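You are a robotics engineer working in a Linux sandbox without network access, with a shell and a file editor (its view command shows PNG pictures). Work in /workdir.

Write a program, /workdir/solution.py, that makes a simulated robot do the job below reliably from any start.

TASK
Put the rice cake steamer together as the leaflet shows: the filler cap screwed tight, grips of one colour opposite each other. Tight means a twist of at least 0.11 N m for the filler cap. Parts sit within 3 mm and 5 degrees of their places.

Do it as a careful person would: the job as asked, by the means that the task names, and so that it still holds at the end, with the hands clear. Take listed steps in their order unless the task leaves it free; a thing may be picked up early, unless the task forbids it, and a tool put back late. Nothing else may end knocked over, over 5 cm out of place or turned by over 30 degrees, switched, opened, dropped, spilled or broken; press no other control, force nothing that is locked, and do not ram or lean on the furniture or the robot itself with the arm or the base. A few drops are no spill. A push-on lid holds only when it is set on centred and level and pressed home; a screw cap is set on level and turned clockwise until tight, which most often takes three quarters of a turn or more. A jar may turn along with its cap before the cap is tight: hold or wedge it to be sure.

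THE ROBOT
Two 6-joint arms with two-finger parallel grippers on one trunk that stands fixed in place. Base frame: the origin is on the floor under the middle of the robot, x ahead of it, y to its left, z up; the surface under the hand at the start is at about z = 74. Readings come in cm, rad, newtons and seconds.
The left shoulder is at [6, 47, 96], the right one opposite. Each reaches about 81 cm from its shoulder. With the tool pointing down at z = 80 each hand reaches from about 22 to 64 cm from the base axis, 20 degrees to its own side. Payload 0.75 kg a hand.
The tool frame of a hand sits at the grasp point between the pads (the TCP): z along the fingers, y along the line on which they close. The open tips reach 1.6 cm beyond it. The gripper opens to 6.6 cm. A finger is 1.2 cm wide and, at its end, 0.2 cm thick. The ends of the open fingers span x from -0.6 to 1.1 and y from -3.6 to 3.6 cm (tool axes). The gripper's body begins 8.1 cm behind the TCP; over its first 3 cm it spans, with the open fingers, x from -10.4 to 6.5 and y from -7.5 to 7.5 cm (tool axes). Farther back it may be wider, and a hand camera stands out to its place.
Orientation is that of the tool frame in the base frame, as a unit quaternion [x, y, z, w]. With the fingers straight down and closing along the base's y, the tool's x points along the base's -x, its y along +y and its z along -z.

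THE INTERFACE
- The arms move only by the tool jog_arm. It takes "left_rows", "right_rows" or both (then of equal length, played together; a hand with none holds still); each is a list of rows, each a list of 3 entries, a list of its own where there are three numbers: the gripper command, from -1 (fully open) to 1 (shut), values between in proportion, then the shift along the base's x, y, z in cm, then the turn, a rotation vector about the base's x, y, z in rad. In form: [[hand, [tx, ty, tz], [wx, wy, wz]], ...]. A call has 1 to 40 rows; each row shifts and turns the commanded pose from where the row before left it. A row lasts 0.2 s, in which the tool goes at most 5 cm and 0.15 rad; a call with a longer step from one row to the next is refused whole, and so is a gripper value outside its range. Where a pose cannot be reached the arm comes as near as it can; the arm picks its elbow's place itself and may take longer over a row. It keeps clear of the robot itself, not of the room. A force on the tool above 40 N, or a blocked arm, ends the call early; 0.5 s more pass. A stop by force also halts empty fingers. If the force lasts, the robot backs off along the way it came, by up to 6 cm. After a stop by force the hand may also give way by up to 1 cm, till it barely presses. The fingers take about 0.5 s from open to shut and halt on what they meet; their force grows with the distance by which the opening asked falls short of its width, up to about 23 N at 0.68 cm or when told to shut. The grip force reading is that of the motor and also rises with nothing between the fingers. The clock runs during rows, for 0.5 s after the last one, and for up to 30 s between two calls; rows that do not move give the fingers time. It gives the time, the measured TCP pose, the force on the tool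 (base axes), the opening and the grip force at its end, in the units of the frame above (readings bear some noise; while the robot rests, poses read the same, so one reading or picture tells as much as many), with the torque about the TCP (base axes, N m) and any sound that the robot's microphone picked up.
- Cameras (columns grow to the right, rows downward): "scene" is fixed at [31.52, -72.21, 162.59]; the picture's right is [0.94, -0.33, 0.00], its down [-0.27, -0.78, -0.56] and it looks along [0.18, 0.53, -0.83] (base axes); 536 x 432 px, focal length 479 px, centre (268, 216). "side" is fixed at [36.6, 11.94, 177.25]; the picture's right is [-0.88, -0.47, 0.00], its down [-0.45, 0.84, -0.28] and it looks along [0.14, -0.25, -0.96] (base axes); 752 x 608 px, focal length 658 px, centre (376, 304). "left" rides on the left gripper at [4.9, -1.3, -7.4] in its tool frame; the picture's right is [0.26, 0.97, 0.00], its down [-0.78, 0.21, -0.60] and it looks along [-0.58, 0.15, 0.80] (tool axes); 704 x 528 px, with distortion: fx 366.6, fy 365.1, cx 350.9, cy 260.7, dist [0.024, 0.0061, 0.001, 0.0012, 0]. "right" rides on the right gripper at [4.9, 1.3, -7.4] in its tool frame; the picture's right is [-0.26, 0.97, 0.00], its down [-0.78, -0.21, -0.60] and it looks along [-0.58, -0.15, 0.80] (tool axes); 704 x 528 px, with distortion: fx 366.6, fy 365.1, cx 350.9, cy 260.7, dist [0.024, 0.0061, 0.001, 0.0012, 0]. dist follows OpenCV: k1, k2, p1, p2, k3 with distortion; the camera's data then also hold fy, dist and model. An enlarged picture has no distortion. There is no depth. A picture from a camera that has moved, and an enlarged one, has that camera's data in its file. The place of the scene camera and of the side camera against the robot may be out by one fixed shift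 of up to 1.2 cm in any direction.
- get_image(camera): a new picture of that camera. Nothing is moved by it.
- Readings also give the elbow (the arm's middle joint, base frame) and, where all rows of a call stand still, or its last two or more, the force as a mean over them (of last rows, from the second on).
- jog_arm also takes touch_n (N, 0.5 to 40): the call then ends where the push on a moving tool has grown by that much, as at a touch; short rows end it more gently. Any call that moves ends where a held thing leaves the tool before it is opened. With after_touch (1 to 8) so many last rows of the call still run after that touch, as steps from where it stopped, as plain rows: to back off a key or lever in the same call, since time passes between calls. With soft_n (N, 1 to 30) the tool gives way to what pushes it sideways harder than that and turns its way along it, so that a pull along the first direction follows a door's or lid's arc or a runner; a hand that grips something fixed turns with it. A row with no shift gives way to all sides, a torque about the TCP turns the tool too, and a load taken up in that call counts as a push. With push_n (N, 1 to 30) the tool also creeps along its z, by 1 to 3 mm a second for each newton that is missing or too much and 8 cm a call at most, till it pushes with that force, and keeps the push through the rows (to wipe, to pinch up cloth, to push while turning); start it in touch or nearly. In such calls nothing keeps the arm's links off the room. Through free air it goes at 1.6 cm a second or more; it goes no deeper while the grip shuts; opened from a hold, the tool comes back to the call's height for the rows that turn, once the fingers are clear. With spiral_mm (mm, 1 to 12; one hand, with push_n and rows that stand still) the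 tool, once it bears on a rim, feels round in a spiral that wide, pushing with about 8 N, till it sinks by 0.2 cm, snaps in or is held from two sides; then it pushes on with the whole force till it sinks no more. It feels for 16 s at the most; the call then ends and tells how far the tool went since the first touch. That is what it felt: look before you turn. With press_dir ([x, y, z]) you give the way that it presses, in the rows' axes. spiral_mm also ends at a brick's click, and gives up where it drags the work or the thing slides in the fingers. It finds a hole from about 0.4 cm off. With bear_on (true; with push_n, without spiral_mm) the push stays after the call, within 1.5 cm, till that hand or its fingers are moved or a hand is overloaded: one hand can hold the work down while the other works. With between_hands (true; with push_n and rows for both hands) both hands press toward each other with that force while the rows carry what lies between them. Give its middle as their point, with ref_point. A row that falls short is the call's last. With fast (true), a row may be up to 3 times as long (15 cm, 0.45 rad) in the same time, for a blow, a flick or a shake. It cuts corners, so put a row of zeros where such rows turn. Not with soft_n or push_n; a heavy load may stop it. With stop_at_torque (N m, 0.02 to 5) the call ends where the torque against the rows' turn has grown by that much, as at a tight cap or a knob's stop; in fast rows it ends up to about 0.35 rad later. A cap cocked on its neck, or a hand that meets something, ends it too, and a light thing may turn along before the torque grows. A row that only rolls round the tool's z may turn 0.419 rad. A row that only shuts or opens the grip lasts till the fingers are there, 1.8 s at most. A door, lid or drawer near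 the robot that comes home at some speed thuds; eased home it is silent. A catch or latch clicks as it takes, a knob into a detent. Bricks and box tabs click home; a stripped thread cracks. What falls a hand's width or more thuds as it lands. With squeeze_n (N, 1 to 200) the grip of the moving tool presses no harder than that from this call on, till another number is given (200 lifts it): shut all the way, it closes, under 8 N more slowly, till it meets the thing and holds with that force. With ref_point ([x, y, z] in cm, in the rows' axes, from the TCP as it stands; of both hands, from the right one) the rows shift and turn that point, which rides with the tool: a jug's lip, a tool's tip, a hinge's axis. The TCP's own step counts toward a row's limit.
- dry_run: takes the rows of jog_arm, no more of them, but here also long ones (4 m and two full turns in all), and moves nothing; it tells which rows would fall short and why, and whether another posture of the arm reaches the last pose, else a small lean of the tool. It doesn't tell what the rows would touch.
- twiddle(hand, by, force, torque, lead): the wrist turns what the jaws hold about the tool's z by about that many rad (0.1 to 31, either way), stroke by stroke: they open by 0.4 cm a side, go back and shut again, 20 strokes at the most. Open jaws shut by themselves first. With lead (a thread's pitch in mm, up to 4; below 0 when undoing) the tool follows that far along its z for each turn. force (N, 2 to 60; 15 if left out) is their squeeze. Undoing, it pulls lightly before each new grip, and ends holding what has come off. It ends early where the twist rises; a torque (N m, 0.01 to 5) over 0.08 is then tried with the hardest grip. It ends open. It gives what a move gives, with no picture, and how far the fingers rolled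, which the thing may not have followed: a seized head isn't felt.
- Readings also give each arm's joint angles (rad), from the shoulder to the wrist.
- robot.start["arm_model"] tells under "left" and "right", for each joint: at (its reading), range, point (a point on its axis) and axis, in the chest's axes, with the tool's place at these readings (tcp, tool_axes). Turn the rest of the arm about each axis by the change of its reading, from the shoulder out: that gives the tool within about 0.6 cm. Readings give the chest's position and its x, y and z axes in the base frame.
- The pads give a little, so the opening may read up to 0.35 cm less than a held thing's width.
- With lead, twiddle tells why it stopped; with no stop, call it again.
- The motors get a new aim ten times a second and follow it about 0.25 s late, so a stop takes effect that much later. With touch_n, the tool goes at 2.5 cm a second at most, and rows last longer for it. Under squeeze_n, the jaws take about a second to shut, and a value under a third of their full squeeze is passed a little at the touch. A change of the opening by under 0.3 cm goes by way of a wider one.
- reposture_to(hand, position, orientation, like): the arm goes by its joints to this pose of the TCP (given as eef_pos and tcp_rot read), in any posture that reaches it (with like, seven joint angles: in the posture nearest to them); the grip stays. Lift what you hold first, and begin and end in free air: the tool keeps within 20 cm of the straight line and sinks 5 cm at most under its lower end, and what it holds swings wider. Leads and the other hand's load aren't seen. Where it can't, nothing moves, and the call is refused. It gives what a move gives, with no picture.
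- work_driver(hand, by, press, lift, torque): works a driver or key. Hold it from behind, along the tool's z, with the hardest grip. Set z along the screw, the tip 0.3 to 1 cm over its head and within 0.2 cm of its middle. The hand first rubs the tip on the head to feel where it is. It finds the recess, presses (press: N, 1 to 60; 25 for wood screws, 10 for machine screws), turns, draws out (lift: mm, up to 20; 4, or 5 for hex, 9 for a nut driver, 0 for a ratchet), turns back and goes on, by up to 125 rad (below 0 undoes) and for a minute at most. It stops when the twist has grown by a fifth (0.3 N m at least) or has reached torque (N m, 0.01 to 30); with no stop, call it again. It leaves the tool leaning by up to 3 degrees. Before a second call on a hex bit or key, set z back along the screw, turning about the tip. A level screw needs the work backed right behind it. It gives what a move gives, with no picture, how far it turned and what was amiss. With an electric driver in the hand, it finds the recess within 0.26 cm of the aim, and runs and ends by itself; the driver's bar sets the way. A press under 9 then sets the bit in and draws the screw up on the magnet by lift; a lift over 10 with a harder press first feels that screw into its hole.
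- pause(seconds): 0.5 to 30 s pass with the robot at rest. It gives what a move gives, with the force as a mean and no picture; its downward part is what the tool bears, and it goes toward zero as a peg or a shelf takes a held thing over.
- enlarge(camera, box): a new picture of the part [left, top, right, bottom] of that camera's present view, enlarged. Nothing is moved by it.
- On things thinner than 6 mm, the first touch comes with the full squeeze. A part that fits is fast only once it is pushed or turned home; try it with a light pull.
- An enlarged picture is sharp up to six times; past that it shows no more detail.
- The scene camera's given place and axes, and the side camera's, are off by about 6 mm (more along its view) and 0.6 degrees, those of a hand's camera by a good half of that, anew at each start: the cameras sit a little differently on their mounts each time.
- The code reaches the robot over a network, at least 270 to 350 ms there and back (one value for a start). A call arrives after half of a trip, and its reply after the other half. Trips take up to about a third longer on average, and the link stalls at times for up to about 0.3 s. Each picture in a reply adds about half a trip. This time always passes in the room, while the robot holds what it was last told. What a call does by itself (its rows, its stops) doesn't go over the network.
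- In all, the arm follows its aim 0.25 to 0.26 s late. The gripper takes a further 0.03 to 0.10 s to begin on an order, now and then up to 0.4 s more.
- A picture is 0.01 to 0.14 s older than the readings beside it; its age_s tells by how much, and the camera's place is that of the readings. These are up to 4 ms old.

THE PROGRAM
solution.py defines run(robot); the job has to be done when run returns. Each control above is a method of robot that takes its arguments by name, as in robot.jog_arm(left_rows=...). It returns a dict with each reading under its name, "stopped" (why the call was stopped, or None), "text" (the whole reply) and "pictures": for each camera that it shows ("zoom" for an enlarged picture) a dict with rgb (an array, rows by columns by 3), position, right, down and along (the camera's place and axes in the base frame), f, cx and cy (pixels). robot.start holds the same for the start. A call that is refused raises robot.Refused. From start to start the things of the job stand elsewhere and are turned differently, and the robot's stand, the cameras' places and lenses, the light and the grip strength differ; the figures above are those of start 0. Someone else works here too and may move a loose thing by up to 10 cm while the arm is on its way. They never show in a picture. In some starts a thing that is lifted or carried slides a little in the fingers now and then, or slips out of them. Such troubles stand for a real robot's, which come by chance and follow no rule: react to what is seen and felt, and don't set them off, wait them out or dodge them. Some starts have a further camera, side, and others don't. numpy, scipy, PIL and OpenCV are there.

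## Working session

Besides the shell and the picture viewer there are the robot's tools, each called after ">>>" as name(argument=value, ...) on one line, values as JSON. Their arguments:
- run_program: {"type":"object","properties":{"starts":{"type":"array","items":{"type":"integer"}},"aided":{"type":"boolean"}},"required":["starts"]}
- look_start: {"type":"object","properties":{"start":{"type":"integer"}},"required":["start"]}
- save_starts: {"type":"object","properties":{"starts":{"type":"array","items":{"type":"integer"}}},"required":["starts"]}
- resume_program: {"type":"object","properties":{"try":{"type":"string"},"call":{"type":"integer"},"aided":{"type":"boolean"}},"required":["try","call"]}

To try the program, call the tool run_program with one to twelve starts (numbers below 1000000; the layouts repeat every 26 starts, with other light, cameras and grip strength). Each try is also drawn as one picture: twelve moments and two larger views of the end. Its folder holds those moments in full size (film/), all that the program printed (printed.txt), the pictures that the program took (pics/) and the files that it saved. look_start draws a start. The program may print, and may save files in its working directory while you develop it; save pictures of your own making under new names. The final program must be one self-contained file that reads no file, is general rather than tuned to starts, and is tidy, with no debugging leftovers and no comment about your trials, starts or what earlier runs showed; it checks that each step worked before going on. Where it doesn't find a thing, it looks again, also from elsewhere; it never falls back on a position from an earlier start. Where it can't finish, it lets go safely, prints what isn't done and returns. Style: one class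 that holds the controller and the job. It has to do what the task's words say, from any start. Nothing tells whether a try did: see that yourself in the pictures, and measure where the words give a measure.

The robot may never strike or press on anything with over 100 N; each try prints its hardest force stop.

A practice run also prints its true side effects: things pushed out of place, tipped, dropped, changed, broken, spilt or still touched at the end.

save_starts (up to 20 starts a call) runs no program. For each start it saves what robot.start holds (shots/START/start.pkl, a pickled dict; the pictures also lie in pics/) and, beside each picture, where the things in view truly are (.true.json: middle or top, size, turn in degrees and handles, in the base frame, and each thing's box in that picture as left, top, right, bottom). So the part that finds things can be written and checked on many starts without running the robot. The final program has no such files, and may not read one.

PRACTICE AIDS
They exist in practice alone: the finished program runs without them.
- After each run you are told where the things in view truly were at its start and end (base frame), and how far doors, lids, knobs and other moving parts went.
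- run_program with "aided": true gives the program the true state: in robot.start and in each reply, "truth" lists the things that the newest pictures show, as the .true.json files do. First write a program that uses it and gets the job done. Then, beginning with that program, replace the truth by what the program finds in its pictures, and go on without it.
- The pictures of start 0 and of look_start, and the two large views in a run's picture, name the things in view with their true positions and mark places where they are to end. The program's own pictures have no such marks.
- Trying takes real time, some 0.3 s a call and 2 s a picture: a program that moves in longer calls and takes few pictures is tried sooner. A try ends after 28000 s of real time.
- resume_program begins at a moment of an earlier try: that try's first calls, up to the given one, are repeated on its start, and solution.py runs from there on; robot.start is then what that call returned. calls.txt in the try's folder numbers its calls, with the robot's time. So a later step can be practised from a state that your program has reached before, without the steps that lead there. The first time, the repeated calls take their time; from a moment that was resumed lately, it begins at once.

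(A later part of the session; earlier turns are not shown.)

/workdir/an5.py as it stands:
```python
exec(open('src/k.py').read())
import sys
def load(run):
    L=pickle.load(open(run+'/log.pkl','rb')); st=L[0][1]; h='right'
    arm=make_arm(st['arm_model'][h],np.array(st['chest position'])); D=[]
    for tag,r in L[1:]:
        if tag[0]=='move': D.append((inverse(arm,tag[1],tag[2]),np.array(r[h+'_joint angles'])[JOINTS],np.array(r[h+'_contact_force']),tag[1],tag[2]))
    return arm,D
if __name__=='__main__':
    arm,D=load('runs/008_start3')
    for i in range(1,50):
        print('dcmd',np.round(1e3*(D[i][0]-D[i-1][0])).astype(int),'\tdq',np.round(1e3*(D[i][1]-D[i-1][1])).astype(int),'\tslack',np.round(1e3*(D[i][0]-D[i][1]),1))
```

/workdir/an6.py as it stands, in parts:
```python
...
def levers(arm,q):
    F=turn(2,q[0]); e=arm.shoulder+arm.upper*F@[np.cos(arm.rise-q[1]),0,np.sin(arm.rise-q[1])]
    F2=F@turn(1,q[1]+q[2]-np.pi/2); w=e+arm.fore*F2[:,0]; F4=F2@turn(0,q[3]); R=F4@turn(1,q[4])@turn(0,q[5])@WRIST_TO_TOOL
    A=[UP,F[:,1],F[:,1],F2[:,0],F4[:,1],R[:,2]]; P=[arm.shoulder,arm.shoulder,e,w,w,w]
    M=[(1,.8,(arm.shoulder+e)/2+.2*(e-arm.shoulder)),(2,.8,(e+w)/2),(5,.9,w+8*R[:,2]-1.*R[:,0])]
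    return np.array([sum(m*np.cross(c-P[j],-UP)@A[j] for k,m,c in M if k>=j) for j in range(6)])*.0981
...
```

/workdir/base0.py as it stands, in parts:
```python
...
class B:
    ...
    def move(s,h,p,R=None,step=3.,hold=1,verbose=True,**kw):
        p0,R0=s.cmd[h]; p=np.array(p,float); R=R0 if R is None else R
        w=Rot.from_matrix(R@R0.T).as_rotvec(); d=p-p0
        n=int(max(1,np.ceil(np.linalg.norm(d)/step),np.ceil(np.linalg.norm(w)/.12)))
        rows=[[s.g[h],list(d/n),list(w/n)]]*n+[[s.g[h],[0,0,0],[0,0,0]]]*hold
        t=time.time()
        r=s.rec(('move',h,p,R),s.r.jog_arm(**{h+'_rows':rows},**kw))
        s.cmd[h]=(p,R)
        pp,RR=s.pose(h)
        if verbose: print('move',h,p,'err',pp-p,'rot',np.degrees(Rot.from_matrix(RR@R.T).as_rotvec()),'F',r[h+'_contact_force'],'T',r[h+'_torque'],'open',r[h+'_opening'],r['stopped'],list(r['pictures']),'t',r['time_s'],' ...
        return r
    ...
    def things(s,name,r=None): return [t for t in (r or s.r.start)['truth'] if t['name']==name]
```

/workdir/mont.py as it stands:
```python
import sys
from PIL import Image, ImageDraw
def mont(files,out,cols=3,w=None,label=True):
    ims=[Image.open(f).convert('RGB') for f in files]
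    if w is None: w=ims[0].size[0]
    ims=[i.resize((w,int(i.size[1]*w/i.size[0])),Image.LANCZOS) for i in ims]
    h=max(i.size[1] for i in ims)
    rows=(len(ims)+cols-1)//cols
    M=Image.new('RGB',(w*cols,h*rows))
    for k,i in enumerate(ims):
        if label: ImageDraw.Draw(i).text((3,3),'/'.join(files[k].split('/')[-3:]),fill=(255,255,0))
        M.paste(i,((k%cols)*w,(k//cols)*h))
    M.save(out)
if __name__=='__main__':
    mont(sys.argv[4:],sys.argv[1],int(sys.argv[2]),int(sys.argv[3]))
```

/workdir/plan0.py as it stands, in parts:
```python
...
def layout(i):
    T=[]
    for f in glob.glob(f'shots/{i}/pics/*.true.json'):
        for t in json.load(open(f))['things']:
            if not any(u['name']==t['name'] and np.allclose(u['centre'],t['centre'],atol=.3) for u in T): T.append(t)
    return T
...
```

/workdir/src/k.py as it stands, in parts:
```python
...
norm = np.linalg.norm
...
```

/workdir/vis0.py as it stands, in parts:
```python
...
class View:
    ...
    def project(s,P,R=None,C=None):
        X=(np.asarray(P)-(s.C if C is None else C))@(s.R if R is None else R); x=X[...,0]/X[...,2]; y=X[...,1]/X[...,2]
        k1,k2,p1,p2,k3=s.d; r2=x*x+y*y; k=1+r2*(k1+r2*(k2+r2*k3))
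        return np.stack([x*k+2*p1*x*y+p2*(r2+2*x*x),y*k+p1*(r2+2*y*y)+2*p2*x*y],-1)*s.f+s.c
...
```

View /workdir/tmp/lay.png

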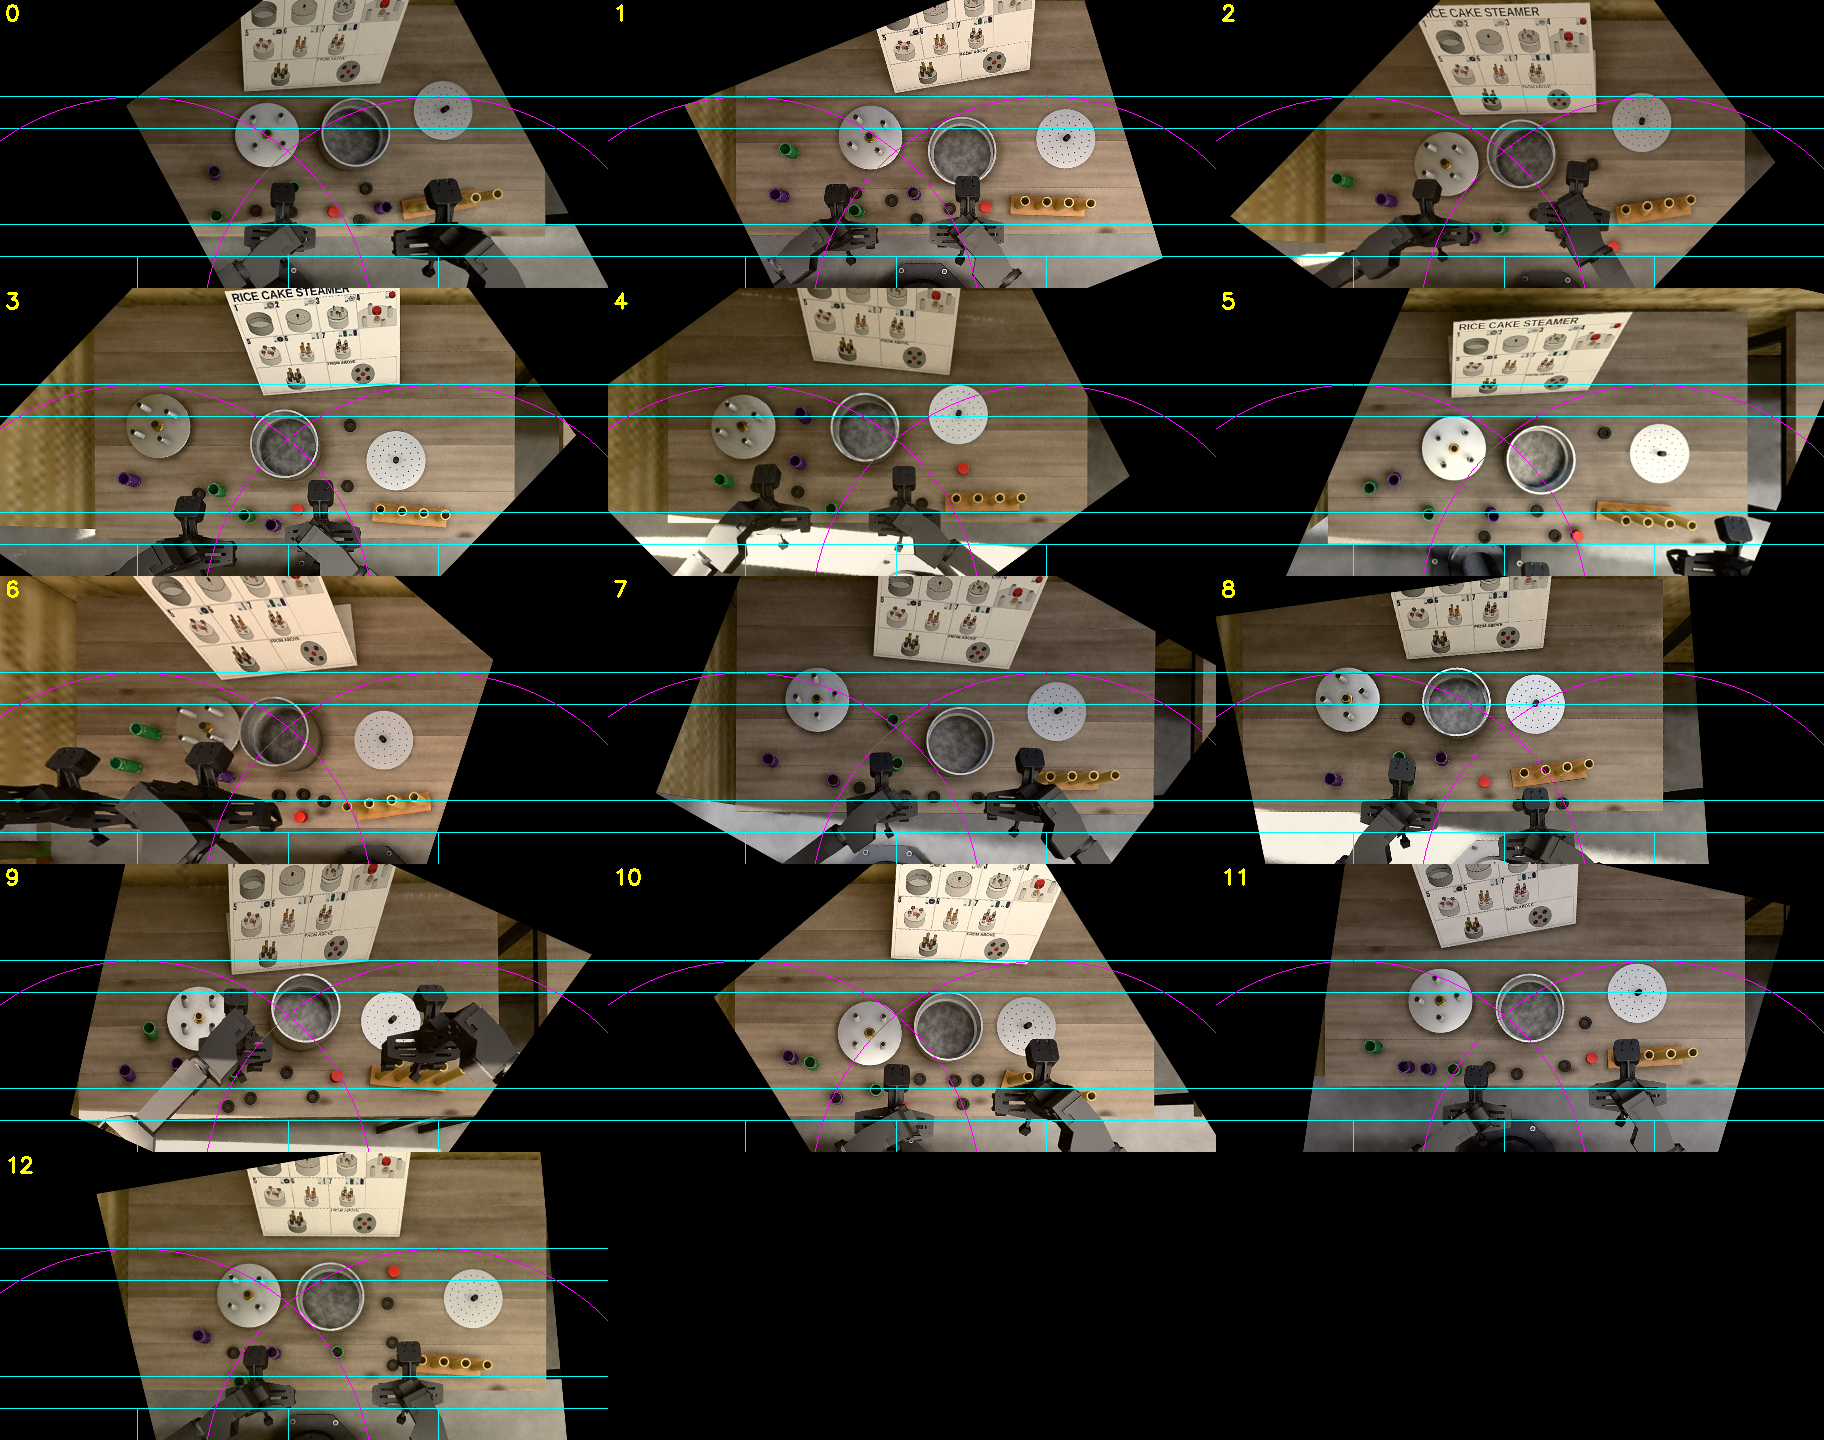

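```bash
cd /workdir; cat > src/a_head.py <<'E'
"""Assemble the rice cake steamer with two soft arms and their hand cameras.

Lengths are in cm, angles in rad. A thing's place is the middle of its foot.
"""
from types import SimpleNamespace as Record

import cv2
import numpy as np
from numpy.linalg import norm
from scipy import ndimage, optimize
from scipy.sparse.csgraph import dijkstra
from scipy.spatial import cKDTree
from scipy.spatial.transform import Rotation

TABLE = 74.0
UP = np.array([0.0, 0.0, 1.0])

# radius, height: the outline. width: what the fingers close on. tip: how high over the
# foot the fingertips stay. pad: how far beyond the TCP the part's axis crosses the pads.
SHAPES = {
    'pot': Record(radius=9.7, height=8.5, bore=9.2),
    'guard': Record(radius=9.1, height=2.6, width=1.76, tip=0.75, pad=0.8),
    'lid': Record(radius=9.8, height=5.8, width=2.4, tip=2.15, pad=1.1),
    'cap': Record(radius=1.75, height=1.9, width=3.5, tip=0.35, pad=0.8),
    'seal': Record(radius=1.9, height=1.2, width=3.8, tip=0.2, pad=1.1, bore=1.0),
    'tube': Record(radius=1.4, height=12.0, width=2.8, tip=9.4, pad=0.2, bore=1.0),
    'grip': Record(radius=1.85, height=5.5, width=3.7, tip=3.3, pad=0.4, bore=1.45),
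}
LEDGE, GUARD_PLATE = 4.5, 0.42
SPIGOT, LID_PLATE, FLANGE_TOP, NECK_TOP = 1.0, 1.33, 2.0, 3.07
NOZZLE_CIRCLE, NOZZLE_RADIUS = 5.8, 0.9
RACK_BOARD = 1.2

JOINTS = [0, 1, 3, 4, 5, 6]
WRIST_TO_TOOL = np.array([[0.0, 0.0, 1.0], [0.0, 1.0, 0.0], [-1.0, 0.0, 0.0]])
FULL_OPENING, FINGER_END = 6.6, 1.6
STRETCH = 59.6  # greatest distance from shoulder to wrist that is asked for


# ---------------------------------------------------------------- geometry

def rot(vector):
    return cv2.Rodrigues(np.asarray(vector, float))[0]


def rotvec(matrix):
    return Rotation.from_matrix(matrix).as_rotvec()


def turn(axis, angle):
    """Rotation about the x (0), y (1) or z (2) axis."""
    c, s = np.cos(angle), np.sin(angle)
    return np.array([[[1, 0, 0], [0, c, -s], [0, s, c]],
                     [[c, 0, s], [0, 1, 0], [-s, 0, c]],
                     [[c, -s, 0], [s, c, 0], [0, 0, 1]]][axis])


def orient(azimuth, tilt=0.0):
    """Tool axes with the fingers down, leaning out by tilt toward azimuth; the jaws close level."""
    return turn(2, azimuth) @ turn(1, np.pi / 2 - tilt) @ WRIST_TO_TOOL


def bearing(vector):
    return np.arctan2(vector[1], vector[0])


def heading(angle):
    return np.stack([np.cos(angle), np.sin(angle), np.zeros_like(angle)], -1)


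def ring(radius, z, count, phase=0.0):
    return radius * heading(phase + np.arange(count) * 2 * np.pi / count) + z * UP


def apart(a, b):
    """Level distance."""
    return norm((np.asarray(a) - b)[..., :2], axis=-1)


def off_segment(point, a, b):
    """Level distance of a point from the segments a-b."""
    way, to = (b - a)[..., :2], (point - a)[..., :2]
    share = np.clip((way * to).sum(-1) / ((way * way).sum(-1) + 1e-9), 0, 1)
    return norm(to - share[..., None] * way, axis=-1)


def nozzles(lid):
    """Where the four nozzles stand on the lid's plate."""
    return lid.p + ring(NOZZLE_CIRCLE, LID_PLATE, 4, lid.yaw)


# ---------------------------------------------------------------- the arm

def make_arm(name, model, chest):
    """Link lengths from the arm model; a mirrored arm's joints are given the usual signs."""
    side = np.sign(model['axis'][0][2])
    sign = np.array([side, 1, 1, side, 1, side])
    point, at = np.array(model['point']) + chest, np.array(model['at'])[JOINTS] * sign
    shoulder, elbow, wrist = point[1], point[3], point[5]
    upper = elbow - shoulder
    return Record(
        name=name, shoulder=shoulder, upper=norm(upper), fore=norm(wrist - elbow),
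        hand=norm(np.array(model['tcp']) + chest - wrist),
        rise=np.arctan2(upper[2], upper @ heading(at[0])) + at[1],
        limits=np.array(model['range'])[JOINTS])


def elbow_of(arm, q):
    rise = arm.rise - q[1]
    return arm.shoulder + arm.upper * (np.cos(rise) * heading(q[0]) + np.sin(rise) * UP)


def forward(arm, q):
    fore = turn(2, q[0]) @ turn(1, q[1] + q[2] - np.pi / 2)
    R = fore @ turn(0, q[3]) @ turn(1, q[4]) @ turn(0, q[5]) @ WRIST_TO_TOOL
    return elbow_of(arm, q) + arm.fore * fore[:, 0] + arm.hand * R[:, 2], R


def inverse(arm, p, R):
    """Joint angles with the elbow up; a wrist out of reach is drawn in."""
    w = p - arm.hand * R[:, 2] - arm.shoulder
    d = min(norm(w), arm.upper + arm.fore - 0.02)
    pitch = np.arctan2(w[2], np.hypot(w[0], w[1]))
    upper = pitch + np.arccos((d * d + arm.upper ** 2 - arm.fore ** 2) / (2 * d * arm.upper))
    fore = pitch - np.arccos((d * d + arm.fore ** 2 - arm.upper ** 2) / (2 * d * arm.fore))
    M = (turn(2, bearing(w)) @ turn(1, -fore)).T @ R @ WRIST_TO_TOOL.T
    return np.array([bearing(w), arm.rise - upper, np.pi / 2 - fore - arm.rise + upper,
                     np.arctan2(M[1, 0], -M[2, 0]), np.arccos(np.clip(M[0, 0], -1, 1)),
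                     np.arctan2(M[0, 1], M[0, 2])])


def stretch(arm, p, R):
    return norm(p - arm.hand * R[:, 2] - arm.shoulder)


def within_reach(arm, p, R):
    """The same TCP place, drawn in toward the shoulder if the wrist cannot get there."""
    w = p - arm.hand * R[:, 2] - arm.shoulder
    out = np.hypot(w[0], w[1]) - np.sqrt(STRETCH ** 2 - w[2] ** 2)
    return p - max(out, 0.0) * heading(bearing(w))


def droop(arm, q):
    """Per joint, how far it hangs off its aim, and the half-width of its friction band."""
    p, R = forward(arm, q)
    out = [(at - arm.shoulder) @ heading(q[0]) for at in (elbow_of(arm, q), p - arm.hand * R[:, 2], p)]
    load = 0.094 * out[0] + 0.092 * out[1] + 0.035 * out[2]
    sag = np.array([0, 0.0036 * load, 0.003, 0, 0, 0])
    band = np.array([0.0025, 0.0095 + 0.00145 * load, 0.008, 0.0025, 0.0037, 0.004])
    return sag, band * arm.friction


def hand_outline(opening):
    """Points on the fingers, the gripper's body and its cameras, in the tool frame."""
    points = []
    for back in np.arange(0.0, 9.8, 1.2):
        for side in (-1, 1):
            for x in (-0.6 - 0.08 * back, 0.6 + 0.14 * back):
                for y in (0.0, 0.25 + 0.2 * back, 0.25 + 0.4 * back):
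                    points.append((x, side * (opening / 2 + y), FINGER_END - back))
    for z, wide in ((-8.1, 5.5), (-11.1, 5.5), (-15.0, 3.0), (-20.0, 3.0)):
        points += [(x, y, z) for x in (-3.0, -1.0, 1.0, 3.0) for y in np.linspace(-wide, wide, 7)]
    points += [(x, y, z) for x in np.linspace(-10.4, -4.5, 4) for y in (-2.4, 0, 2.4) for z in (-8.1, -12)]
    points += [(x, y, z) for x in (3.8, 5.2, 6.5) for y in (-2.6, -1, 1, 2.6) for z in (-7.2, -10.5)]
    return np.array(points)


def gaps(points, solids):
    """Least distance of the points from each upright hollow cylinder (x, y, bore, radius, top)."""
    d = np.hypot(points[:, :1] - solids[:, 0], points[:, 1:2] - solids[:, 1])
    beside, above = np.maximum(d - solids[:, 3], solids[:, 2] - d), points[:, 2:] - solids[:, 4]
    return np.where((beside > 0) & (above > 0), np.hypot(beside, above), np.maximum(beside, above)).min(0)


def solids_of(thing):
    x, y, z = thing.p
    shape = SHAPES[thing.kind]
    if thing.kind == 'pot':
        return [(x, y, shape.bore, shape.radius, z + shape.height)]
    if thing.kind == 'guard':
        return [(x, y, -9, shape.radius, z + GUARD_PLATE), (x, y, -9, shape.width / 2, z + shape.height)]
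    if thing.kind == 'lid':
        return [(x, y, -9, shape.radius, z + LID_PLATE), (x, y, -9, shape.width / 2, z + NECK_TOP)] + [
            (n[0], n[1], -9, NOZZLE_RADIUS, z + shape.height) for n in nozzles(thing)]
    return [(x, y, -9, shape.radius, z + shape.height)]


def underside(kind):
    """Points on a carried thing that may meet something, about its foot."""
    radius = SHAPES[kind].radius
    if radius > 5:
        return np.vstack([ring(r, 0, int(4 * r)) for r in (radius, 0.7 * radius, 0.35 * radius)])
    return np.vstack([ring(radius, z, 8) for z in (0, SHAPES[kind].height / 2)])

E
python - <<'E'
exec(open('/workdir/src/a_head.py').read())
import sys; sys.path.insert(0,'/workdir')
import os; os.chdir('/workdir')
s=open('an6.py').read().split('for run in')[0]
import pickle
L=pickle.load(open('runs/008_start3/log.pkl','rb')); st=L[0][1]
arm=make_arm('right',st['arm_model']['right'],np.array(st['chest position'])); arm.friction=1
exec(s.split('\n',1)[1])
for p,t in(([40,-47,105],0),([60,-47,80],0),([75,-47,77],.7),([50,-47,90],.4),([58,-47,99],.4)):
    q=inverse(arm,np.array(p,float),orient(0,t)); print(levers(arm,q)[1],droop(arm,q)[0][1]/.0036)
from vis0 import View
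import glob
for i in (0,3,9):
  s=pickle.load(open(f'shots/{i}/start.pkl','rb')); v=View(s['pictures']['right']); R=Rotation.from_quat(s['right_tcp_rot']).as_matrix()
  P=hand_outline(6.6)[:108]; im=(255*(v.rgb/255.)**.45).astype(np.uint8)
  for u in v.project(P@R.T+s['right_eef_pos']): cv2.circle(im,tuple(np.clip(u,-5000,5000).astype(int).tolist()),2,(255,0,0),-1)
  cv2.imwrite(f'tmp/f{i}.png',im[...,::-1])
E
python mont.py tmp/m.png 3 704 tmp/f0.png tmp/f3.png tmp/f9.png
```

```text
4.801989304154994 4.6949764015177875
9.453282086603332 9.331743320353738
10.423158573841574 10.316039926417389
6.005933499796356 5.900640560195229
7.380350551108897 7.270155709825135
```

View /workdir/tmp/m.png

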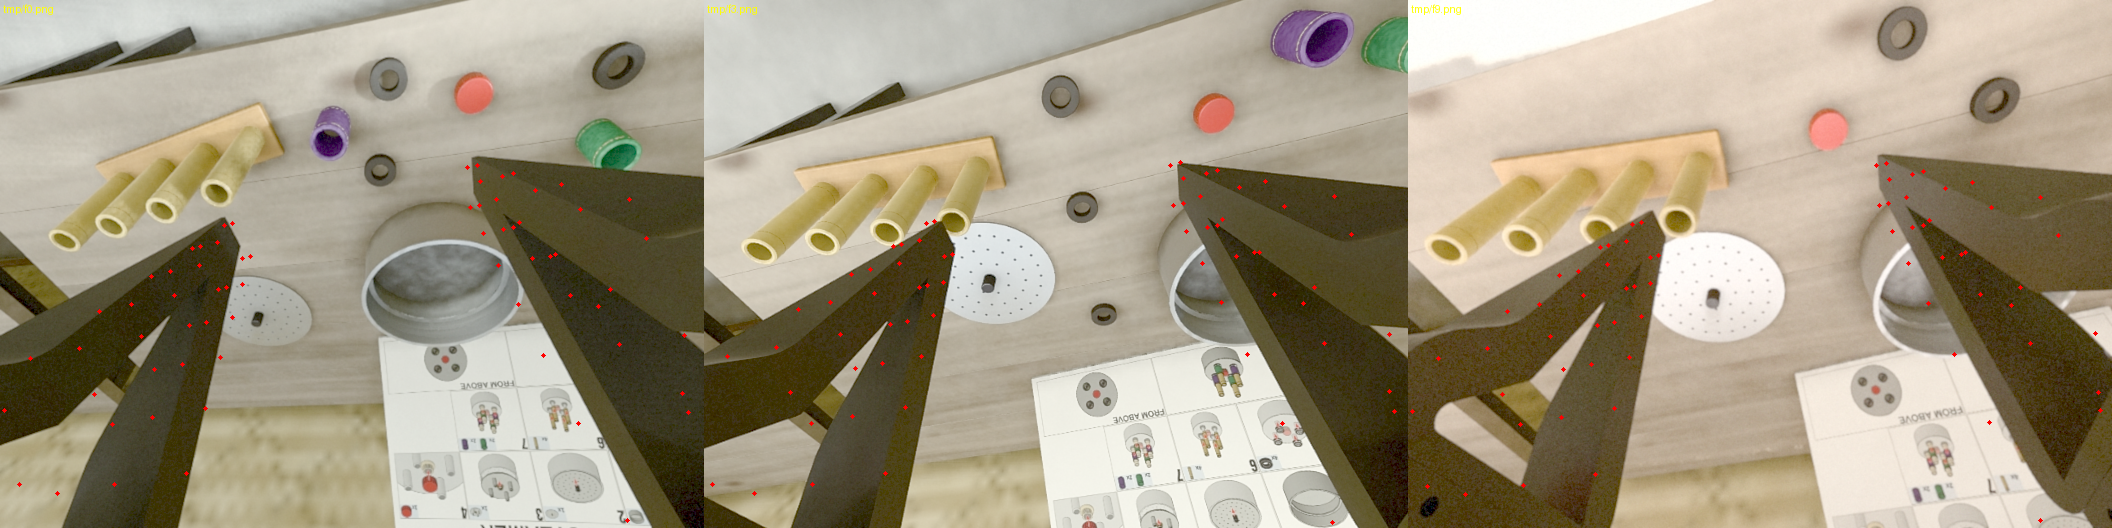

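```bash
cd /workdir; python - <<'E'
s=open('src/a_head.py').read()
s=s.replace("for x in (-0.6 - 0.08 * back, 0.6 + 0.14 * back):","for x in (-0.55 - 0.04 * back, 0.55 + 0.24 * back):")
open('src/a_head.py','w').write(s)
E
cat > src/c_ctrl.py <<'E'

class Steamer:
    """The controller and the job. The right hand assembles; the left hands things over."""

    def __init__(self, robot):
        self.robot = robot
        self.state = robot.start
        self.things, self.fixtures, self.reserved = [], [], []
        self.left, self.right = self.arms = [self.set_up_arm(name) for name in ('left', 'right')]

    def set_up_arm(self, name):
        arm = make_arm(name, self.state['arm_model'][name], np.array(self.state['chest position']))
        arm.offsets, arm.friction, arm.lag = np.zeros(6), np.ones(6), np.zeros(6)
        arm.grip, arm.hold, arm.parked = -1.0, None, False
        p, R = self.reading(arm)
        picture = self.state['pictures'][name]
        axes = Rotation.from_matrix(np.array([picture[k] for k in ('right', 'down', 'along')]).T)
        arm.given_mount = arm.mount = (R.T @ (picture['position'] - p), R.T @ axes.as_matrix())
        self.infer_aim(arm)
        return arm

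    # ------------------------------------------------------------ moving

    def reading(self, arm):
        return (np.array(self.state[arm.name + '_eef_pos']),
                Rotation.from_quat(self.state[arm.name + '_tcp_rot']).as_matrix())

    def motors(self, arm):
        return inverse(arm, *self.reading(arm))

    def pose(self, arm):
        """Where the tool really is."""
        return forward(arm, self.motors(arm) + arm.offsets)

    def opening(self, arm):
        return self.state[arm.name + '_opening']

    def infer_aim(self, arm):
        """The commanded pose that goes with the readings and the friction taken up."""
        q = self.motors(arm)
        sag, band = droop(arm, q)
        arm.aim = forward(arm, q - sag + arm.lag * band)

    def follow(self, arm, path, touching=False):
        """Runs through the poses, one to a row, taking up each joint's friction ahead of time."""
        rows, aim = [], arm.aim
        start = joints = self.motors(arm)
        lag, turned = arm.lag.copy(), start.copy()
        for p, R in path:
            wanted = inverse(arm, p, R) - arm.offsets
            moves = abs(wanted - joints) > 0.0006
            way = np.where(moves, np.sign(wanted - joints), lag)
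            turned = np.where(way * lag < 0, joints, turned)
            lag, joints = way, np.where(moves, wanted, joints)
            sag, band = droop(arm, joints)
            command = joints - sag + lag * band
            p, R = forward(arm, command)
            shift, twist = p - aim[0], rotvec(R @ aim[1].T)
            parts = int(max(norm(shift) / 4.9, norm(twist) / 0.147)) + 1
            rows += [[arm.grip, list(shift / parts), list(twist / parts)]] * parts
            aim = p, R
        rows.append([arm.grip, [0, 0, 0], [0, 0, 0]])
        arm.parked = False
        for first in range(0, len(rows), 40):
            self.state = self.robot.jog_arm(**{arm.name + '_rows': rows[first:first + 40]})
            if self.state['stopped']:
                arm.lag = np.zeros(6)
                self.infer_aim(arm)
                return False
        if touching:
            arm.aim, arm.lag = aim, lag
            return True
        q = self.motors(arm)
        travelled = (q - turned) * lag > 0.004
        reversed_only = travelled & (arm.lag * lag < -0.9) & (abs(q - start).max() < 0.2)
        short = np.clip((joints - q) * lag / (2 * band), -0.3, 0.3)
        arm.friction = np.clip(arm.friction * np.where(reversed_only, 1 + 0.3 * short, 1), 0.5, 1.8)
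        arm.lag = np.where(travelled, np.sign(lag), np.clip((command + sag - q) / band, -1, 1))
        self.infer_aim(arm)
        return True

    def line(self, arm, start, end, step):
        """Poses along a straight line, turning with the arm's bearing, slower at both ends."""
        (p0, R0), (p1, R1) = start, end
        local0, local1 = (turn(2, -bearing(p - arm.shoulder)) @ R for p, R in (start, end))
        twist = rotvec(local1 @ local0.T)
        count = int(max(norm(p1 - p0) / step, norm(twist) / 0.11, norm(rotvec(R1 @ R0.T)) / 0.11)) + 1
        weights = np.r_[0.5, np.ones(count - 1), 0.5] if count > 2 else np.ones(count)
        poses = []
        for share in np.cumsum(weights) / weights.sum():
            p = p0 + share * (p1 - p0)
            R = turn(2, bearing(p - arm.shoulder)) @ rot(share * twist) @ local0
            poses.append((within_reach(arm, p, R), R))
        return poses

    def glide(self, arm, p, R, step=1.0, touching=False):
        return self.follow(arm, self.line(arm, self.pose(arm), (p, R), step), touching)

    def settle(self, arm, p, R, within=0.1, tries=3):
        """Corrects the pose till the TCP is level with p to within the given distance."""
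        for _ in range(tries):
            miss = self.pose(arm)[0] - p
            if np.hypot(miss[0], miss[1]) < within and abs(miss[2]) < 2 * within:
                break
            self.glide(arm, p, R, 0.5)

    def rise(self, arm, by, step=1.0):
        p, R = self.pose(arm)
        return self.glide(arm, p + by * UP, R, step)

    def travel(self, arm, p, R):
        """Goes to a pose by the lowest way that clears everything."""
        other = self.left if arm is self.right else self.right
        if not other.parked and apart(p, other.shoulder) < apart(p, arm.shoulder) + 45:
            self.park(other)
        p0, R0 = self.pose(arm)
        solids, outline = self.solids(), hand_outline(self.opening(arm))
        ends = min(self.room(arm, *pose, solids, outline).min() for pose in ((p0, R0), (p, R)))
        best = None
        for height in np.arange(min(p0[2], p[2]), 116, 2.0):
            corners = [(p0, R0)] + [(within_reach(arm, np.r_[at[:2], max(at[2], height)], axes), axes)
                                    for at, axes in ((p0, R0), (p, R))] + [(p, R)]
            path = [pose for a, b in zip(corners, corners[1:]) if norm(a[0] - b[0]) > 0 or a[1] is not b[1]
                    for pose in self.line(arm, a, b, 3.0)]
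            across = self.line(arm, corners[1], corners[2], 1.5)
            room = min(self.room(arm, *pose, solids, outline).min() for pose in across)
            if best is None or room > best[0]:
                best = room, path
            if room > 2.5 or (room > 1.5 and room > ends - 0.1):
                break
        return self.follow(arm, best[1])

    def park(self, arm):
        side = np.sign(arm.shoulder[1])
        place = arm.shoulder + 29 * heading(0.12 * side)
        place[2] = 104
        self.travel(arm, place, orient(0.12 * side))
        arm.parked = True

    def set_fingers(self, arm, opening):
        arm.grip = float(np.clip(1 - 2 * opening / FULL_OPENING, -1, 1))
        self.state = self.robot.jog_arm(**{arm.name + '_rows': [[arm.grip, [0, 0, 0], [0, 0, 0]]]})

    # ------------------------------------------------------------ planning

    def solids(self, without=(), extra=()):
        held = [arm.hold.thing for arm in self.arms if arm.hold]
        present = [t for t in self.things if not any(t is u for u in [*held, *without])]
        return np.array([s for t in [*present, *extra] for s in solids_of(t)] + self.fixtures)

    def room(self, arm, p, R, solids, outline, carried=True):
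        """The gap between the arm, with what it holds, and each solid."""
        wrist, elbow = p - arm.hand * R[:, 2], elbow_of(arm, inverse(arm, p, R))
        points = [outline @ R.T + p, np.linspace(wrist, elbow, 12) - 4.5 * UP]
        if arm.hold and carried:
            points.append(underside(arm.hold.thing.kind) + p + R @ arm.hold.foot)
        return gaps(np.vstack(points), solids)

    def grasp_pose(self, kind, foot, azimuth, tilt):
        shape, R = SHAPES[kind], orient(azimuth, tilt)
        height = shape.tip + (FINGER_END - shape.pad) * np.cos(tilt) + 0.55 * np.sin(tilt)
        return foot + height * UP - shape.pad * R[:, 2], R

    def best_azimuth(self, arm, kind, foot, tilt, solids, lift=4.0):
        """The cheapest way to hold a part that stands at foot: (cost, azimuth)."""
        outline = hand_outline(self.ajar(kind))
        best = np.inf, None
        for swing in np.radians([0, 15, -15, 30, -30, 45, -45, 60, -60, 78, -78]):
            azimuth = bearing(foot - arm.shoulder) + swing
            p, R = self.grasp_pose(kind, foot, azimuth, tilt)
            reach = max(stretch(arm, p, R), stretch(arm, p + lift * UP, R))
            cost = 0.3 * abs(swing) + 2 * abs(swing) * tilt + 0.35 * max(reach - 56.5, 0) ** 2
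            if reach > STRETCH or cost > best[0]:
                continue
            room = self.room(arm, p, R, solids, outline, carried=False)
            cost += 1.5 * (np.clip(1.6 - room, 0, None) ** 2).sum()
            if room.min() > 0.05 and cost < best[0]:
                best = cost, azimuth
        return best

    def ajar(self, kind):
        """The opening with which the fingers come to a part and leave it."""
        return min(SHAPES[kind].width + 1.7, FULL_OPENING)

    def plan_carry(self, arm, thing, foot, lift=4.0, tilts=(0, 10, 20, 28, 36, 45)):
        """The best tilt, and the azimuths at both ends, for moving a thing's foot to foot."""
        best = None
        here, there = self.solids(), self.solids(without=[thing])
        for tilt in np.radians(tilts):
            cost, azimuth = self.best_azimuth(arm, thing.kind, thing.p, tilt, here)
            if azimuth is not None:
                more, final = self.best_azimuth(arm, thing.kind, foot, tilt, there, lift)
                cost += more + 2.5 * tilt ** 2
                if final is not None and (best is None or cost < best.cost):
                    best = Record(cost=cost, tilt=tilt, azimuth=azimuth, final=final)
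        return best

    # ------------------------------------------------------------ handling

    def held_pose(self, arm, foot, azimuth):
        """The tool pose that has the held part upright with its foot at foot."""
        R = orient(azimuth, arm.hold.tilt)
        R = rot(np.cross(R @ arm.hold.axis, UP)) @ R
        return foot - R @ arm.hold.foot, R

    def held_foot(self, arm):
        p, R = self.pose(arm)
        return p + R @ arm.hold.foot

    def pick(self, arm, thing, plan):
        shape = SHAPES[thing.kind]
        p, R = self.grasp_pose(thing.kind, thing.p, plan.azimuth, plan.tilt)
        arm.grip = -1.0
        above = shape.height - shape.tip + 3.0
        self.travel(arm, within_reach(arm, p + (above + 2) * UP, R), R)
        self.locate(arm, thing)
        p, R = self.grasp_pose(thing.kind, thing.p, plan.azimuth, plan.tilt)
        arm.grip = 1 - 2 * self.ajar(thing.kind) / FULL_OPENING
        self.glide(arm, p + (above - 2) * UP, R, 1.5)
        self.glide(arm, p, R, 0.8)
        self.settle(arm, p, R, 0.15, 2)
        self.set_fingers(arm, 0)
        p, R = self.pose(arm)
        arm.hold = Record(thing=thing, tilt=plan.tilt, foot=R.T @ (thing.p - p), axis=R.T @ UP)
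        self.note('picked', arm, thing)
        self.rise(arm, 5.0, 0.8)
        self.check_hold(arm)

    def let_go(self, arm):
        thing = arm.hold.thing
        thing.p = self.held_foot(arm)
        self.set_fingers(arm, self.ajar(thing.kind))
        arm.hold = None

    def put_down(self, arm, spot, azimuth):
        thing = arm.hold.thing
        self.travel(arm, *self.held_pose(arm, spot + 3 * UP, azimuth))
        self.check_hold(arm)
        self.glide(arm, *self.held_pose(arm, spot + 0.8 * UP, azimuth))
        self.glide(arm, *self.held_pose(arm, spot - 0.1 * UP, azimuth), 0.4, touching=True)
        self.let_go(arm)
        thing.p[2] = spot[2]
        self.rise(arm, SHAPES[thing.kind].height - SHAPES[thing.kind].tip + 4)
        self.locate(arm, thing)
E
cat > src/dev.py <<'E'

import pickle, time
np.set_printoptions(precision=2, suppress=True, linewidth=200)
NAMES={'steamer pot':'pot','splash guard':'guard','steamer lid':'lid','filler cap':'cap','rubber seal':'seal','bamboo tube':'tube','woven grip':'grip'}
def project0(pic,C,R,P):
    X=(P-C)@R; x=X[...,0]/X[...,2]; y=X[...,1]/X[...,2]; k1,k2,p1,p2,k3=pic['dist']; r2=x*x+y*y; k=1+r2*(k1+r2*(k2+r2*k3))
    return np.stack([(x*k+2*p1*x*y+p2*(r2+2*x*x))*pic['f']+pic['cx']-.5,(y*k+p1*(r2+2*y*y)+2*p2*x*y)*pic['fy']+pic['cy']-.5],-1)
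def blobs0(rgb,size):
    g=np.log(rgb.astype(np.float32).mean(2)+10)
    bg=cv2.morphologyEx(g,cv2.MORPH_CLOSE,cv2.getStructuringElement(cv2.MORPH_ELLIPSE,(size,size)))
    m=(bg-g>.6).astype(np.uint8); n,lab,st,ce=cv2.connectedComponentsWithStats(m)
    return ce[(st[:,4]>3)&(st[:,4]>.55*st[:,2]*st[:,3])&(st[:,2]<size)]
class Dev(Steamer):
    def __init__(s,robot):
        super().__init__(robot); s.pics=[]; s.truth=robot.start['truth']; s.out=open('log.txt','w')
        for t in s.truth: s.things.append(Record(kind=NAMES[t['name']],p=np.r_[t['centre'][:2],t['foot_top_z'][0]],yaw=np.radians(t['yaw']+45),placed=False))
        T=np.array([t.p for t in s.things if t.kind=='tube']); s.rack=T[0]+(T[0]-T[1])*.3,T[3]+(T[3]-T[2])*.3
        s.fixtures=[(p[0],p[1],-9,2.8,75.2) for p in np.linspace(*s.rack,12)]+[(p[0],p[1],-9,1,79) for p in T]
        s.pot,s.guard,s.lid,s.cap=[[t for t in s.things if t.kind==k][0] for k in('pot','guard','lid','cap')]
    def log(s,*a): print(*a,file=s.out,flush=True)
    def snap(s,arm,tag):
        r=s.robot.get_image(camera=arm.name); s.truth=r['truth']; pic=r['pictures'][arm.name]
        s.pics.append(dict(tag=tag,hand=arm.name,pic=pic,q=s.motors(arm),opening=s.opening(arm),truth=s.truth,hold=arm.hold and dict(kind=arm.hold.thing.kind,foot=arm.hold.foot,axis=arm.hold.axis))); return pic
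    def true_of(s,kind,p,truth=None):
        c=[t for t in truth or s.truth if NAMES[t['name']]==kind]
        if not c: return None,None
        t=min(c,key=lambda t:norm(np.array(t['centre'])-p-UP*SHAPES[kind].height/2)); return np.array(t['centre'])-UP*SHAPES[kind].height/2,t
    def note(s,tag,arm,thing):
        p,t=s.true_of(thing.kind,s.held_foot(arm) if arm.hold else thing.p,s.state.get('truth'))
        s.log('%.0f'%s.state['time_s'],tag,arm.name,thing.kind,'est',s.held_foot(arm) if arm.hold else thing.p,'true',p,t and (t['tilt'],t['yaw']),'open',s.opening(arm),'F',s.state[arm.name+'_contact_force'],s.state['stopped'],[l for l in s.state['text'].split('\n') if 'sound' in l or 'hear' in l])
    def locate(s,arm,thing):
        s.snap(arm,'locate '+thing.kind); p,t=s.true_of(thing.kind,thing.p)
        if t is None: return
        s.log('   locate',thing.kind,p,p-thing.p,t['tilt']); thing.p=np.r_[p[:2],t['foot_top_z'][0]]; thing.yaw=np.radians(t['yaw']+45)
    def check_hold(s,arm):
        s.snap(arm,'hold '+arm.hold.thing.kind); thing=arm.hold.thing; s.note('hold',arm,thing)
        f,t=s.true_of(thing.kind,s.held_foot(arm)); p,R=s.pose(arm)
        if t and norm(f-s.held_foot(arm))<2: arm.hold.foot=R.T@(f-p)
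    def follow(s,arm,path,touching=False):
        ok=super().follow(arm,path,touching); p,R=s.pose(arm)
        s.log('      move',arm.name[0],len(path),path[-1][0],'miss',p-path[-1][0],np.round(1e3*rotvec(R@path[-1][1].T)),'lag',arm.lag,'fr',arm.friction,s.state['stopped'] or ''); return ok
    def calibrate(s,arm,thing):
        az=bearing(thing.p-arm.shoulder); O=[]
        for back,z,swing,tilt in((12,97,0,0),(8,95,1.1,0),(8,95,-1.1,0),(6,91,0,.5),(7,91,.5,.25),(7,91,-.5,.25)):
            R=orient(az+swing,tilt); p=thing.p-back*heading(az); p[2]=z
            s.travel(arm,within_reach(arm,p-heading(az)*0,R)-heading(az)*1.5,R); pic=s.snap(arm,'cal'); p,R=s.reading(arm); C=p+R@arm.mount[0]; Rc=R@arm.mount[1]
            f,t=s.true_of(thing.kind,thing.p); thing.p=np.r_[f[:2],74]; a0=np.radians(t['yaw'])
            if thing.kind=='guard': M=np.vstack([ring(r,.42,n,a0) for r,n in((2.8,8),(5,16),(7.2,24))])+thing.p; B=blobs0(pic['rgb'],21)
            else: M=np.vstack([ring(5.8,5.8,4,a0+np.pi/4),[0,0,3.07]])+thing.p; B=blobs0(pic['rgb'],55)
            uv=project0(pic,C,Rc,M); tree=cKDTree(B); sh=(B[None]-uv[:,None]).reshape(-1,2); sh=sh[norm(sh,axis=1)<80]
            if not len(sh): continue
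            cur=uv+sh[np.exp(-(tree.query(uv[None]+sh[:,None])[0]/4)**2/2).sum(1).argmax()]; x=np.zeros(6); pr=lambda x:project0(pic,C+x[:3],rot(x[3:])@Rc,M)
            for th in((6,4,3,2) if len(M)>5 else (14,8,4)):
                dd,i=tree.query(cur); ok=dd<th
                if ok.sum()<4: break
                x=optimize.least_squares(lambda x:np.r_[(pr(x)-B[i])[ok].ravel(),x[:3]*.05],x,loss='soft_l1',f_scale=.5).x; cur=pr(x)
            if ok.sum()>=(20 if len(M)>5 else 4): O.append((pic,s.motors(arm),M[ok],B[i][ok]))
        pri=np.r_[.05,.03,.03,.08,.05,.05,[.35]*3,[.008]*3]; m=arm.given_mount
        def res(x):
            E=[]
            for pic,q,M,uv in O:
                p,R=forward(arm,q+x[:6]); E.append((project0(pic,p+R@(m[0]+x[6:9]),R@rot(x[9:])@m[1],M)-uv).ravel()*(5/len(M))**.5/.5)
            return np.concatenate(E+[x/pri])
        r=optimize.least_squares(res,np.zeros(12),x_scale=pri,loss='soft_l1',f_scale=2); x=r.x
        arm.offsets=x[:6]; arm.mount=m[0]+x[6:9],rot(x[9:])@m[1]; s.log('cal',arm.name,len(O),1e3*x[:6],x[6:9],1e3*x[9:],np.sqrt(np.mean(r.fun**2)))
    def save(s):
        for p in s.pics: p['pic']=dict(p['pic'],rgb=cv2.imencode('.png',p['pic']['rgb'])[1])
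        for a in s.arms: a.hold=None
        pickle.dump(dict(arms={a.name:vars(a) for a in s.arms},pics=s.pics),open('pics.pkl','wb'))
E
cat > src/x2.py <<'E'
    def carry(s,arm,thing,spot):
        spot=np.array(spot,float); plan=s.plan_carry(arm,thing,spot); s.log('carry',thing.kind,thing.p,spot,plan)
        s.pick(arm,thing,plan); s.put_down(arm,spot,plan.final)
    def drag(s,arm,goal):
        pot=s.pot; goal=np.array(goal,float); u=(goal-pot.p)/norm(goal-pot.p); a=pot.p+7.3*u; b=goal+8.6*u
        for tilt in np.radians([0,10,20,28,36,45]):
            poses=[]
            for c in(a,b):
                R=orient(bearing(c-arm.shoulder),tilt); poses.append((c+6.3*UP-FINGER_END*R[:,2],R))
            if max(stretch(arm,p+4*UP,R) for p,R in poses)<58: break
        s.log('drag',np.degrees(tilt)); arm.grip=1
        s.travel(arm,poses[0][0]+5*UP,poses[0][1]); s.locate(arm,pot); s.glide(arm,*poses[0]); s.glide(arm,*poses[1],1.0,touching=True); s.note('dragged',arm,pot)
        s.glide(arm,poses[1][0]-2*u,poses[1][1]); s.rise(arm,6); pot.p=goal; s.locate(arm,pot)
    def insert(s,arm,thing,seat,entry,release,error=(0,0,0)):
        plan=s.plan_carry(arm,thing,seat()+release*UP,lift=entry-release+2,tilts=(0,) if thing.kind=='cap' else (0,10,20,28,36,45)); s.log('INSERT',thing.kind,thing.p,seat(),plan,'error',error)
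        s.pick(arm,thing,plan); az=plan.final
        s.travel(arm,*s.held_pose(arm,seat()+(entry+4)*UP+2*heading(az),az)); s.check_hold(arm)
        s.glide(arm,*s.held_pose(arm,seat()+(entry+2)*UP,az)); s.check_hold(arm); goal=seat()+error
        for z in(1,.4): s.glide(arm,*s.held_pose(arm,goal+(entry+z)*UP,az),.4)
        s.settle(arm,*s.held_pose(arm,goal+(entry+.4)*UP,az),.08,2); s.note('hover',arm,thing); s.log('   goal',goal+entry*UP)
        s.glide(arm,*s.held_pose(arm,goal+max(entry-1,release-.15)*UP,az),.2,touching=True); s.note('entered',arm,thing); s.snap(arm,'entered '+thing.kind)
        if entry-1>release: s.glide(arm,*s.held_pose(arm,goal+(release-.15)*UP,az),.5,touching=True); s.note('down',arm,thing); s.snap(arm,'down '+thing.kind)
        if thing.kind=='cap':
            for k in range(3):
                s.state=s.robot.twiddle(hand=arm.name,by=12,force=15,torque=.16,lead=2); s.log(s.state['text']); s.note('twiddled',arm,thing)
                if 'rise' in s.state['text'] or s.state['stopped']: break
            arm.grip=1-2*s.opening(arm)/6.6; s.infer_aim(arm)
        s.let_go(arm); thing.p=seat(); s.note('released',arm,thing); s.snap(arm,'released '+thing.kind)
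        s.rise(arm,min(entry-release,9)+4); s.locate(arm,thing); thing.placed=True
    def job(s):
        L,R=s.arms; near=lambda k,x,y:min([t for t in s.things if t.kind==k],key=lambda t:apart(t.p,[x,y,0]))
        s.park(L); s.calibrate(R,s.guard); s.park(R); s.calibrate(L,s.lid); s.park(L)
        s.insert(R,s.guard,lambda:s.pot.p+LEDGE*UP,4,1.5)
        s.drag(R,[58,-33,74]); s.locate(R,s.guard)
        s.carry(L,s.lid,[53,0,74])
        s.insert(R,s.lid,lambda:s.pot.p+7.5*UP,1,0)
        s.insert(R,s.cap,lambda:s.lid.p+2.6*UP,.5,0); s.locate(R,s.lid)
        E=[(0,0,0),(.1,0,0),(0,.2,0),(-.3,0,0)]
        for k in range(4):
            seal=min([t for t in s.things if t.kind=='seal' and not t.placed],key=lambda t:apart(t.p,R.shoulder))
            if apart(seal.p,R.shoulder)>69: s.carry(L,seal,[52,-4,74])
            s.insert(R,seal,lambda:nozzles(s.lid)[k],4.47,0,E[k]); s.locate(R,s.lid)
        tubes=[]
        for k in range(4):
            tube=min([t for t in s.things if t.kind=='tube' and not t.placed],key=lambda t:t.p[1])
            s.insert(R,tube,lambda:nozzles(s.lid)[k]+1.2*UP,3.27,0,E[k]); s.locate(R,s.lid); tubes.append(tube)
        for k in range(4):
            grip=min([t for t in s.things if t.kind=='grip' and not t.placed],key=lambda t:apart(t.p,R.shoulder))
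            if apart(grip.p,R.shoulder)>66: s.carry(L,grip,[50,-4,74])
            s.insert(R,grip,lambda:tubes[k].p,12,3.5,E[k]); s.locate(R,s.lid)
        s.park(R)
def run(robot):
    d=Dev(robot)
    try: d.job()
    except Exception:
        import traceback; d.log(traceback.format_exc()); print(traceback.format_exc()[-500:])
    d.save()
E
cat src/a_head.py src/c_ctrl.py src/dev.py src/x2.py > solution.py; python -c "import solution"; python - <<'E'
from plan0 import *
for i in(6,9,10): print(i,[(t['name'][:8],t['centre'][:2]) for t in layout(i)])
E
```

```text
6 [('steamer ', [57.9, -1.8]), ('splash g', [58.2, -30.2]), ('steamer ', [61.5, 23.1]), ('rubber s', [41.9, 45.4]), ('bamboo t', [36.4, -24.4]), ('woven gr', [39.6, 20.2]), ('rubber s', [41.0, 2.1]), ('bamboo t', [37.3, -30.4]), ('woven gr', [59.8, 40.3]), ('rubber s', [39.2, -11.9]), ('bamboo t', [38.1, -36.3]), ('woven gr', [46.7, 17.6]), ('rubber s', [41.3, -5.5]), ('bamboo t', [39.0, -42.3]), ('woven gr', [49.7, 46.2]), ('filler c', [34.3, -4.9])]
9 [('steamer ', [60.5, -3.5]), ('splash g', [60.2, -31.5]), ('steamer ', [61.2, 27.4]), ('rubber s', [36.9, 11.9]), ('bamboo t', [43.3, -27.3]), ('woven gr', [46.3, 33.8]), ('rubber s', [34.5, 18.8]), ('bamboo t', [42.6, -33.3]), ('woven gr', [43.8, 16.9]), ('rubber s', [37.2, -7.2]), ('bamboo t', [41.9, -39.2]), ('woven gr', [44.3, 49.1]), ('rubber s', [44.7, 0.7]), ('bamboo t', [41.2, -45.2]), ('woven gr', [56.8, 41.9]), ('filler c', [43.2, -14.3])]
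10 [('steamer ', [56.7, -14.4]), ('splash g', [58.8, -40.1]), ('steamer ', [56.4, 8.2]), ('rubber s', [42.4, -7.2]), ('bamboo t', [41.9, -35.2]), ('woven gr', [36.4, 18.2]), ('rubber s', [42.1, -25.1]), ('bamboo t', [40.2, -40.9]), ('woven gr', [46.9, 25.7]), ('rubber s', [42.0, -18.1]), ('bamboo t', [38.4, -46.6]), ('woven gr', [48.7, 32.1]), ('rubber s', [34.8, -20.6]), ('bamboo t', [36.7, -52.4]), ('woven gr', [38.9, 6.3]), ('filler c', [33.9, -1.8])]
```

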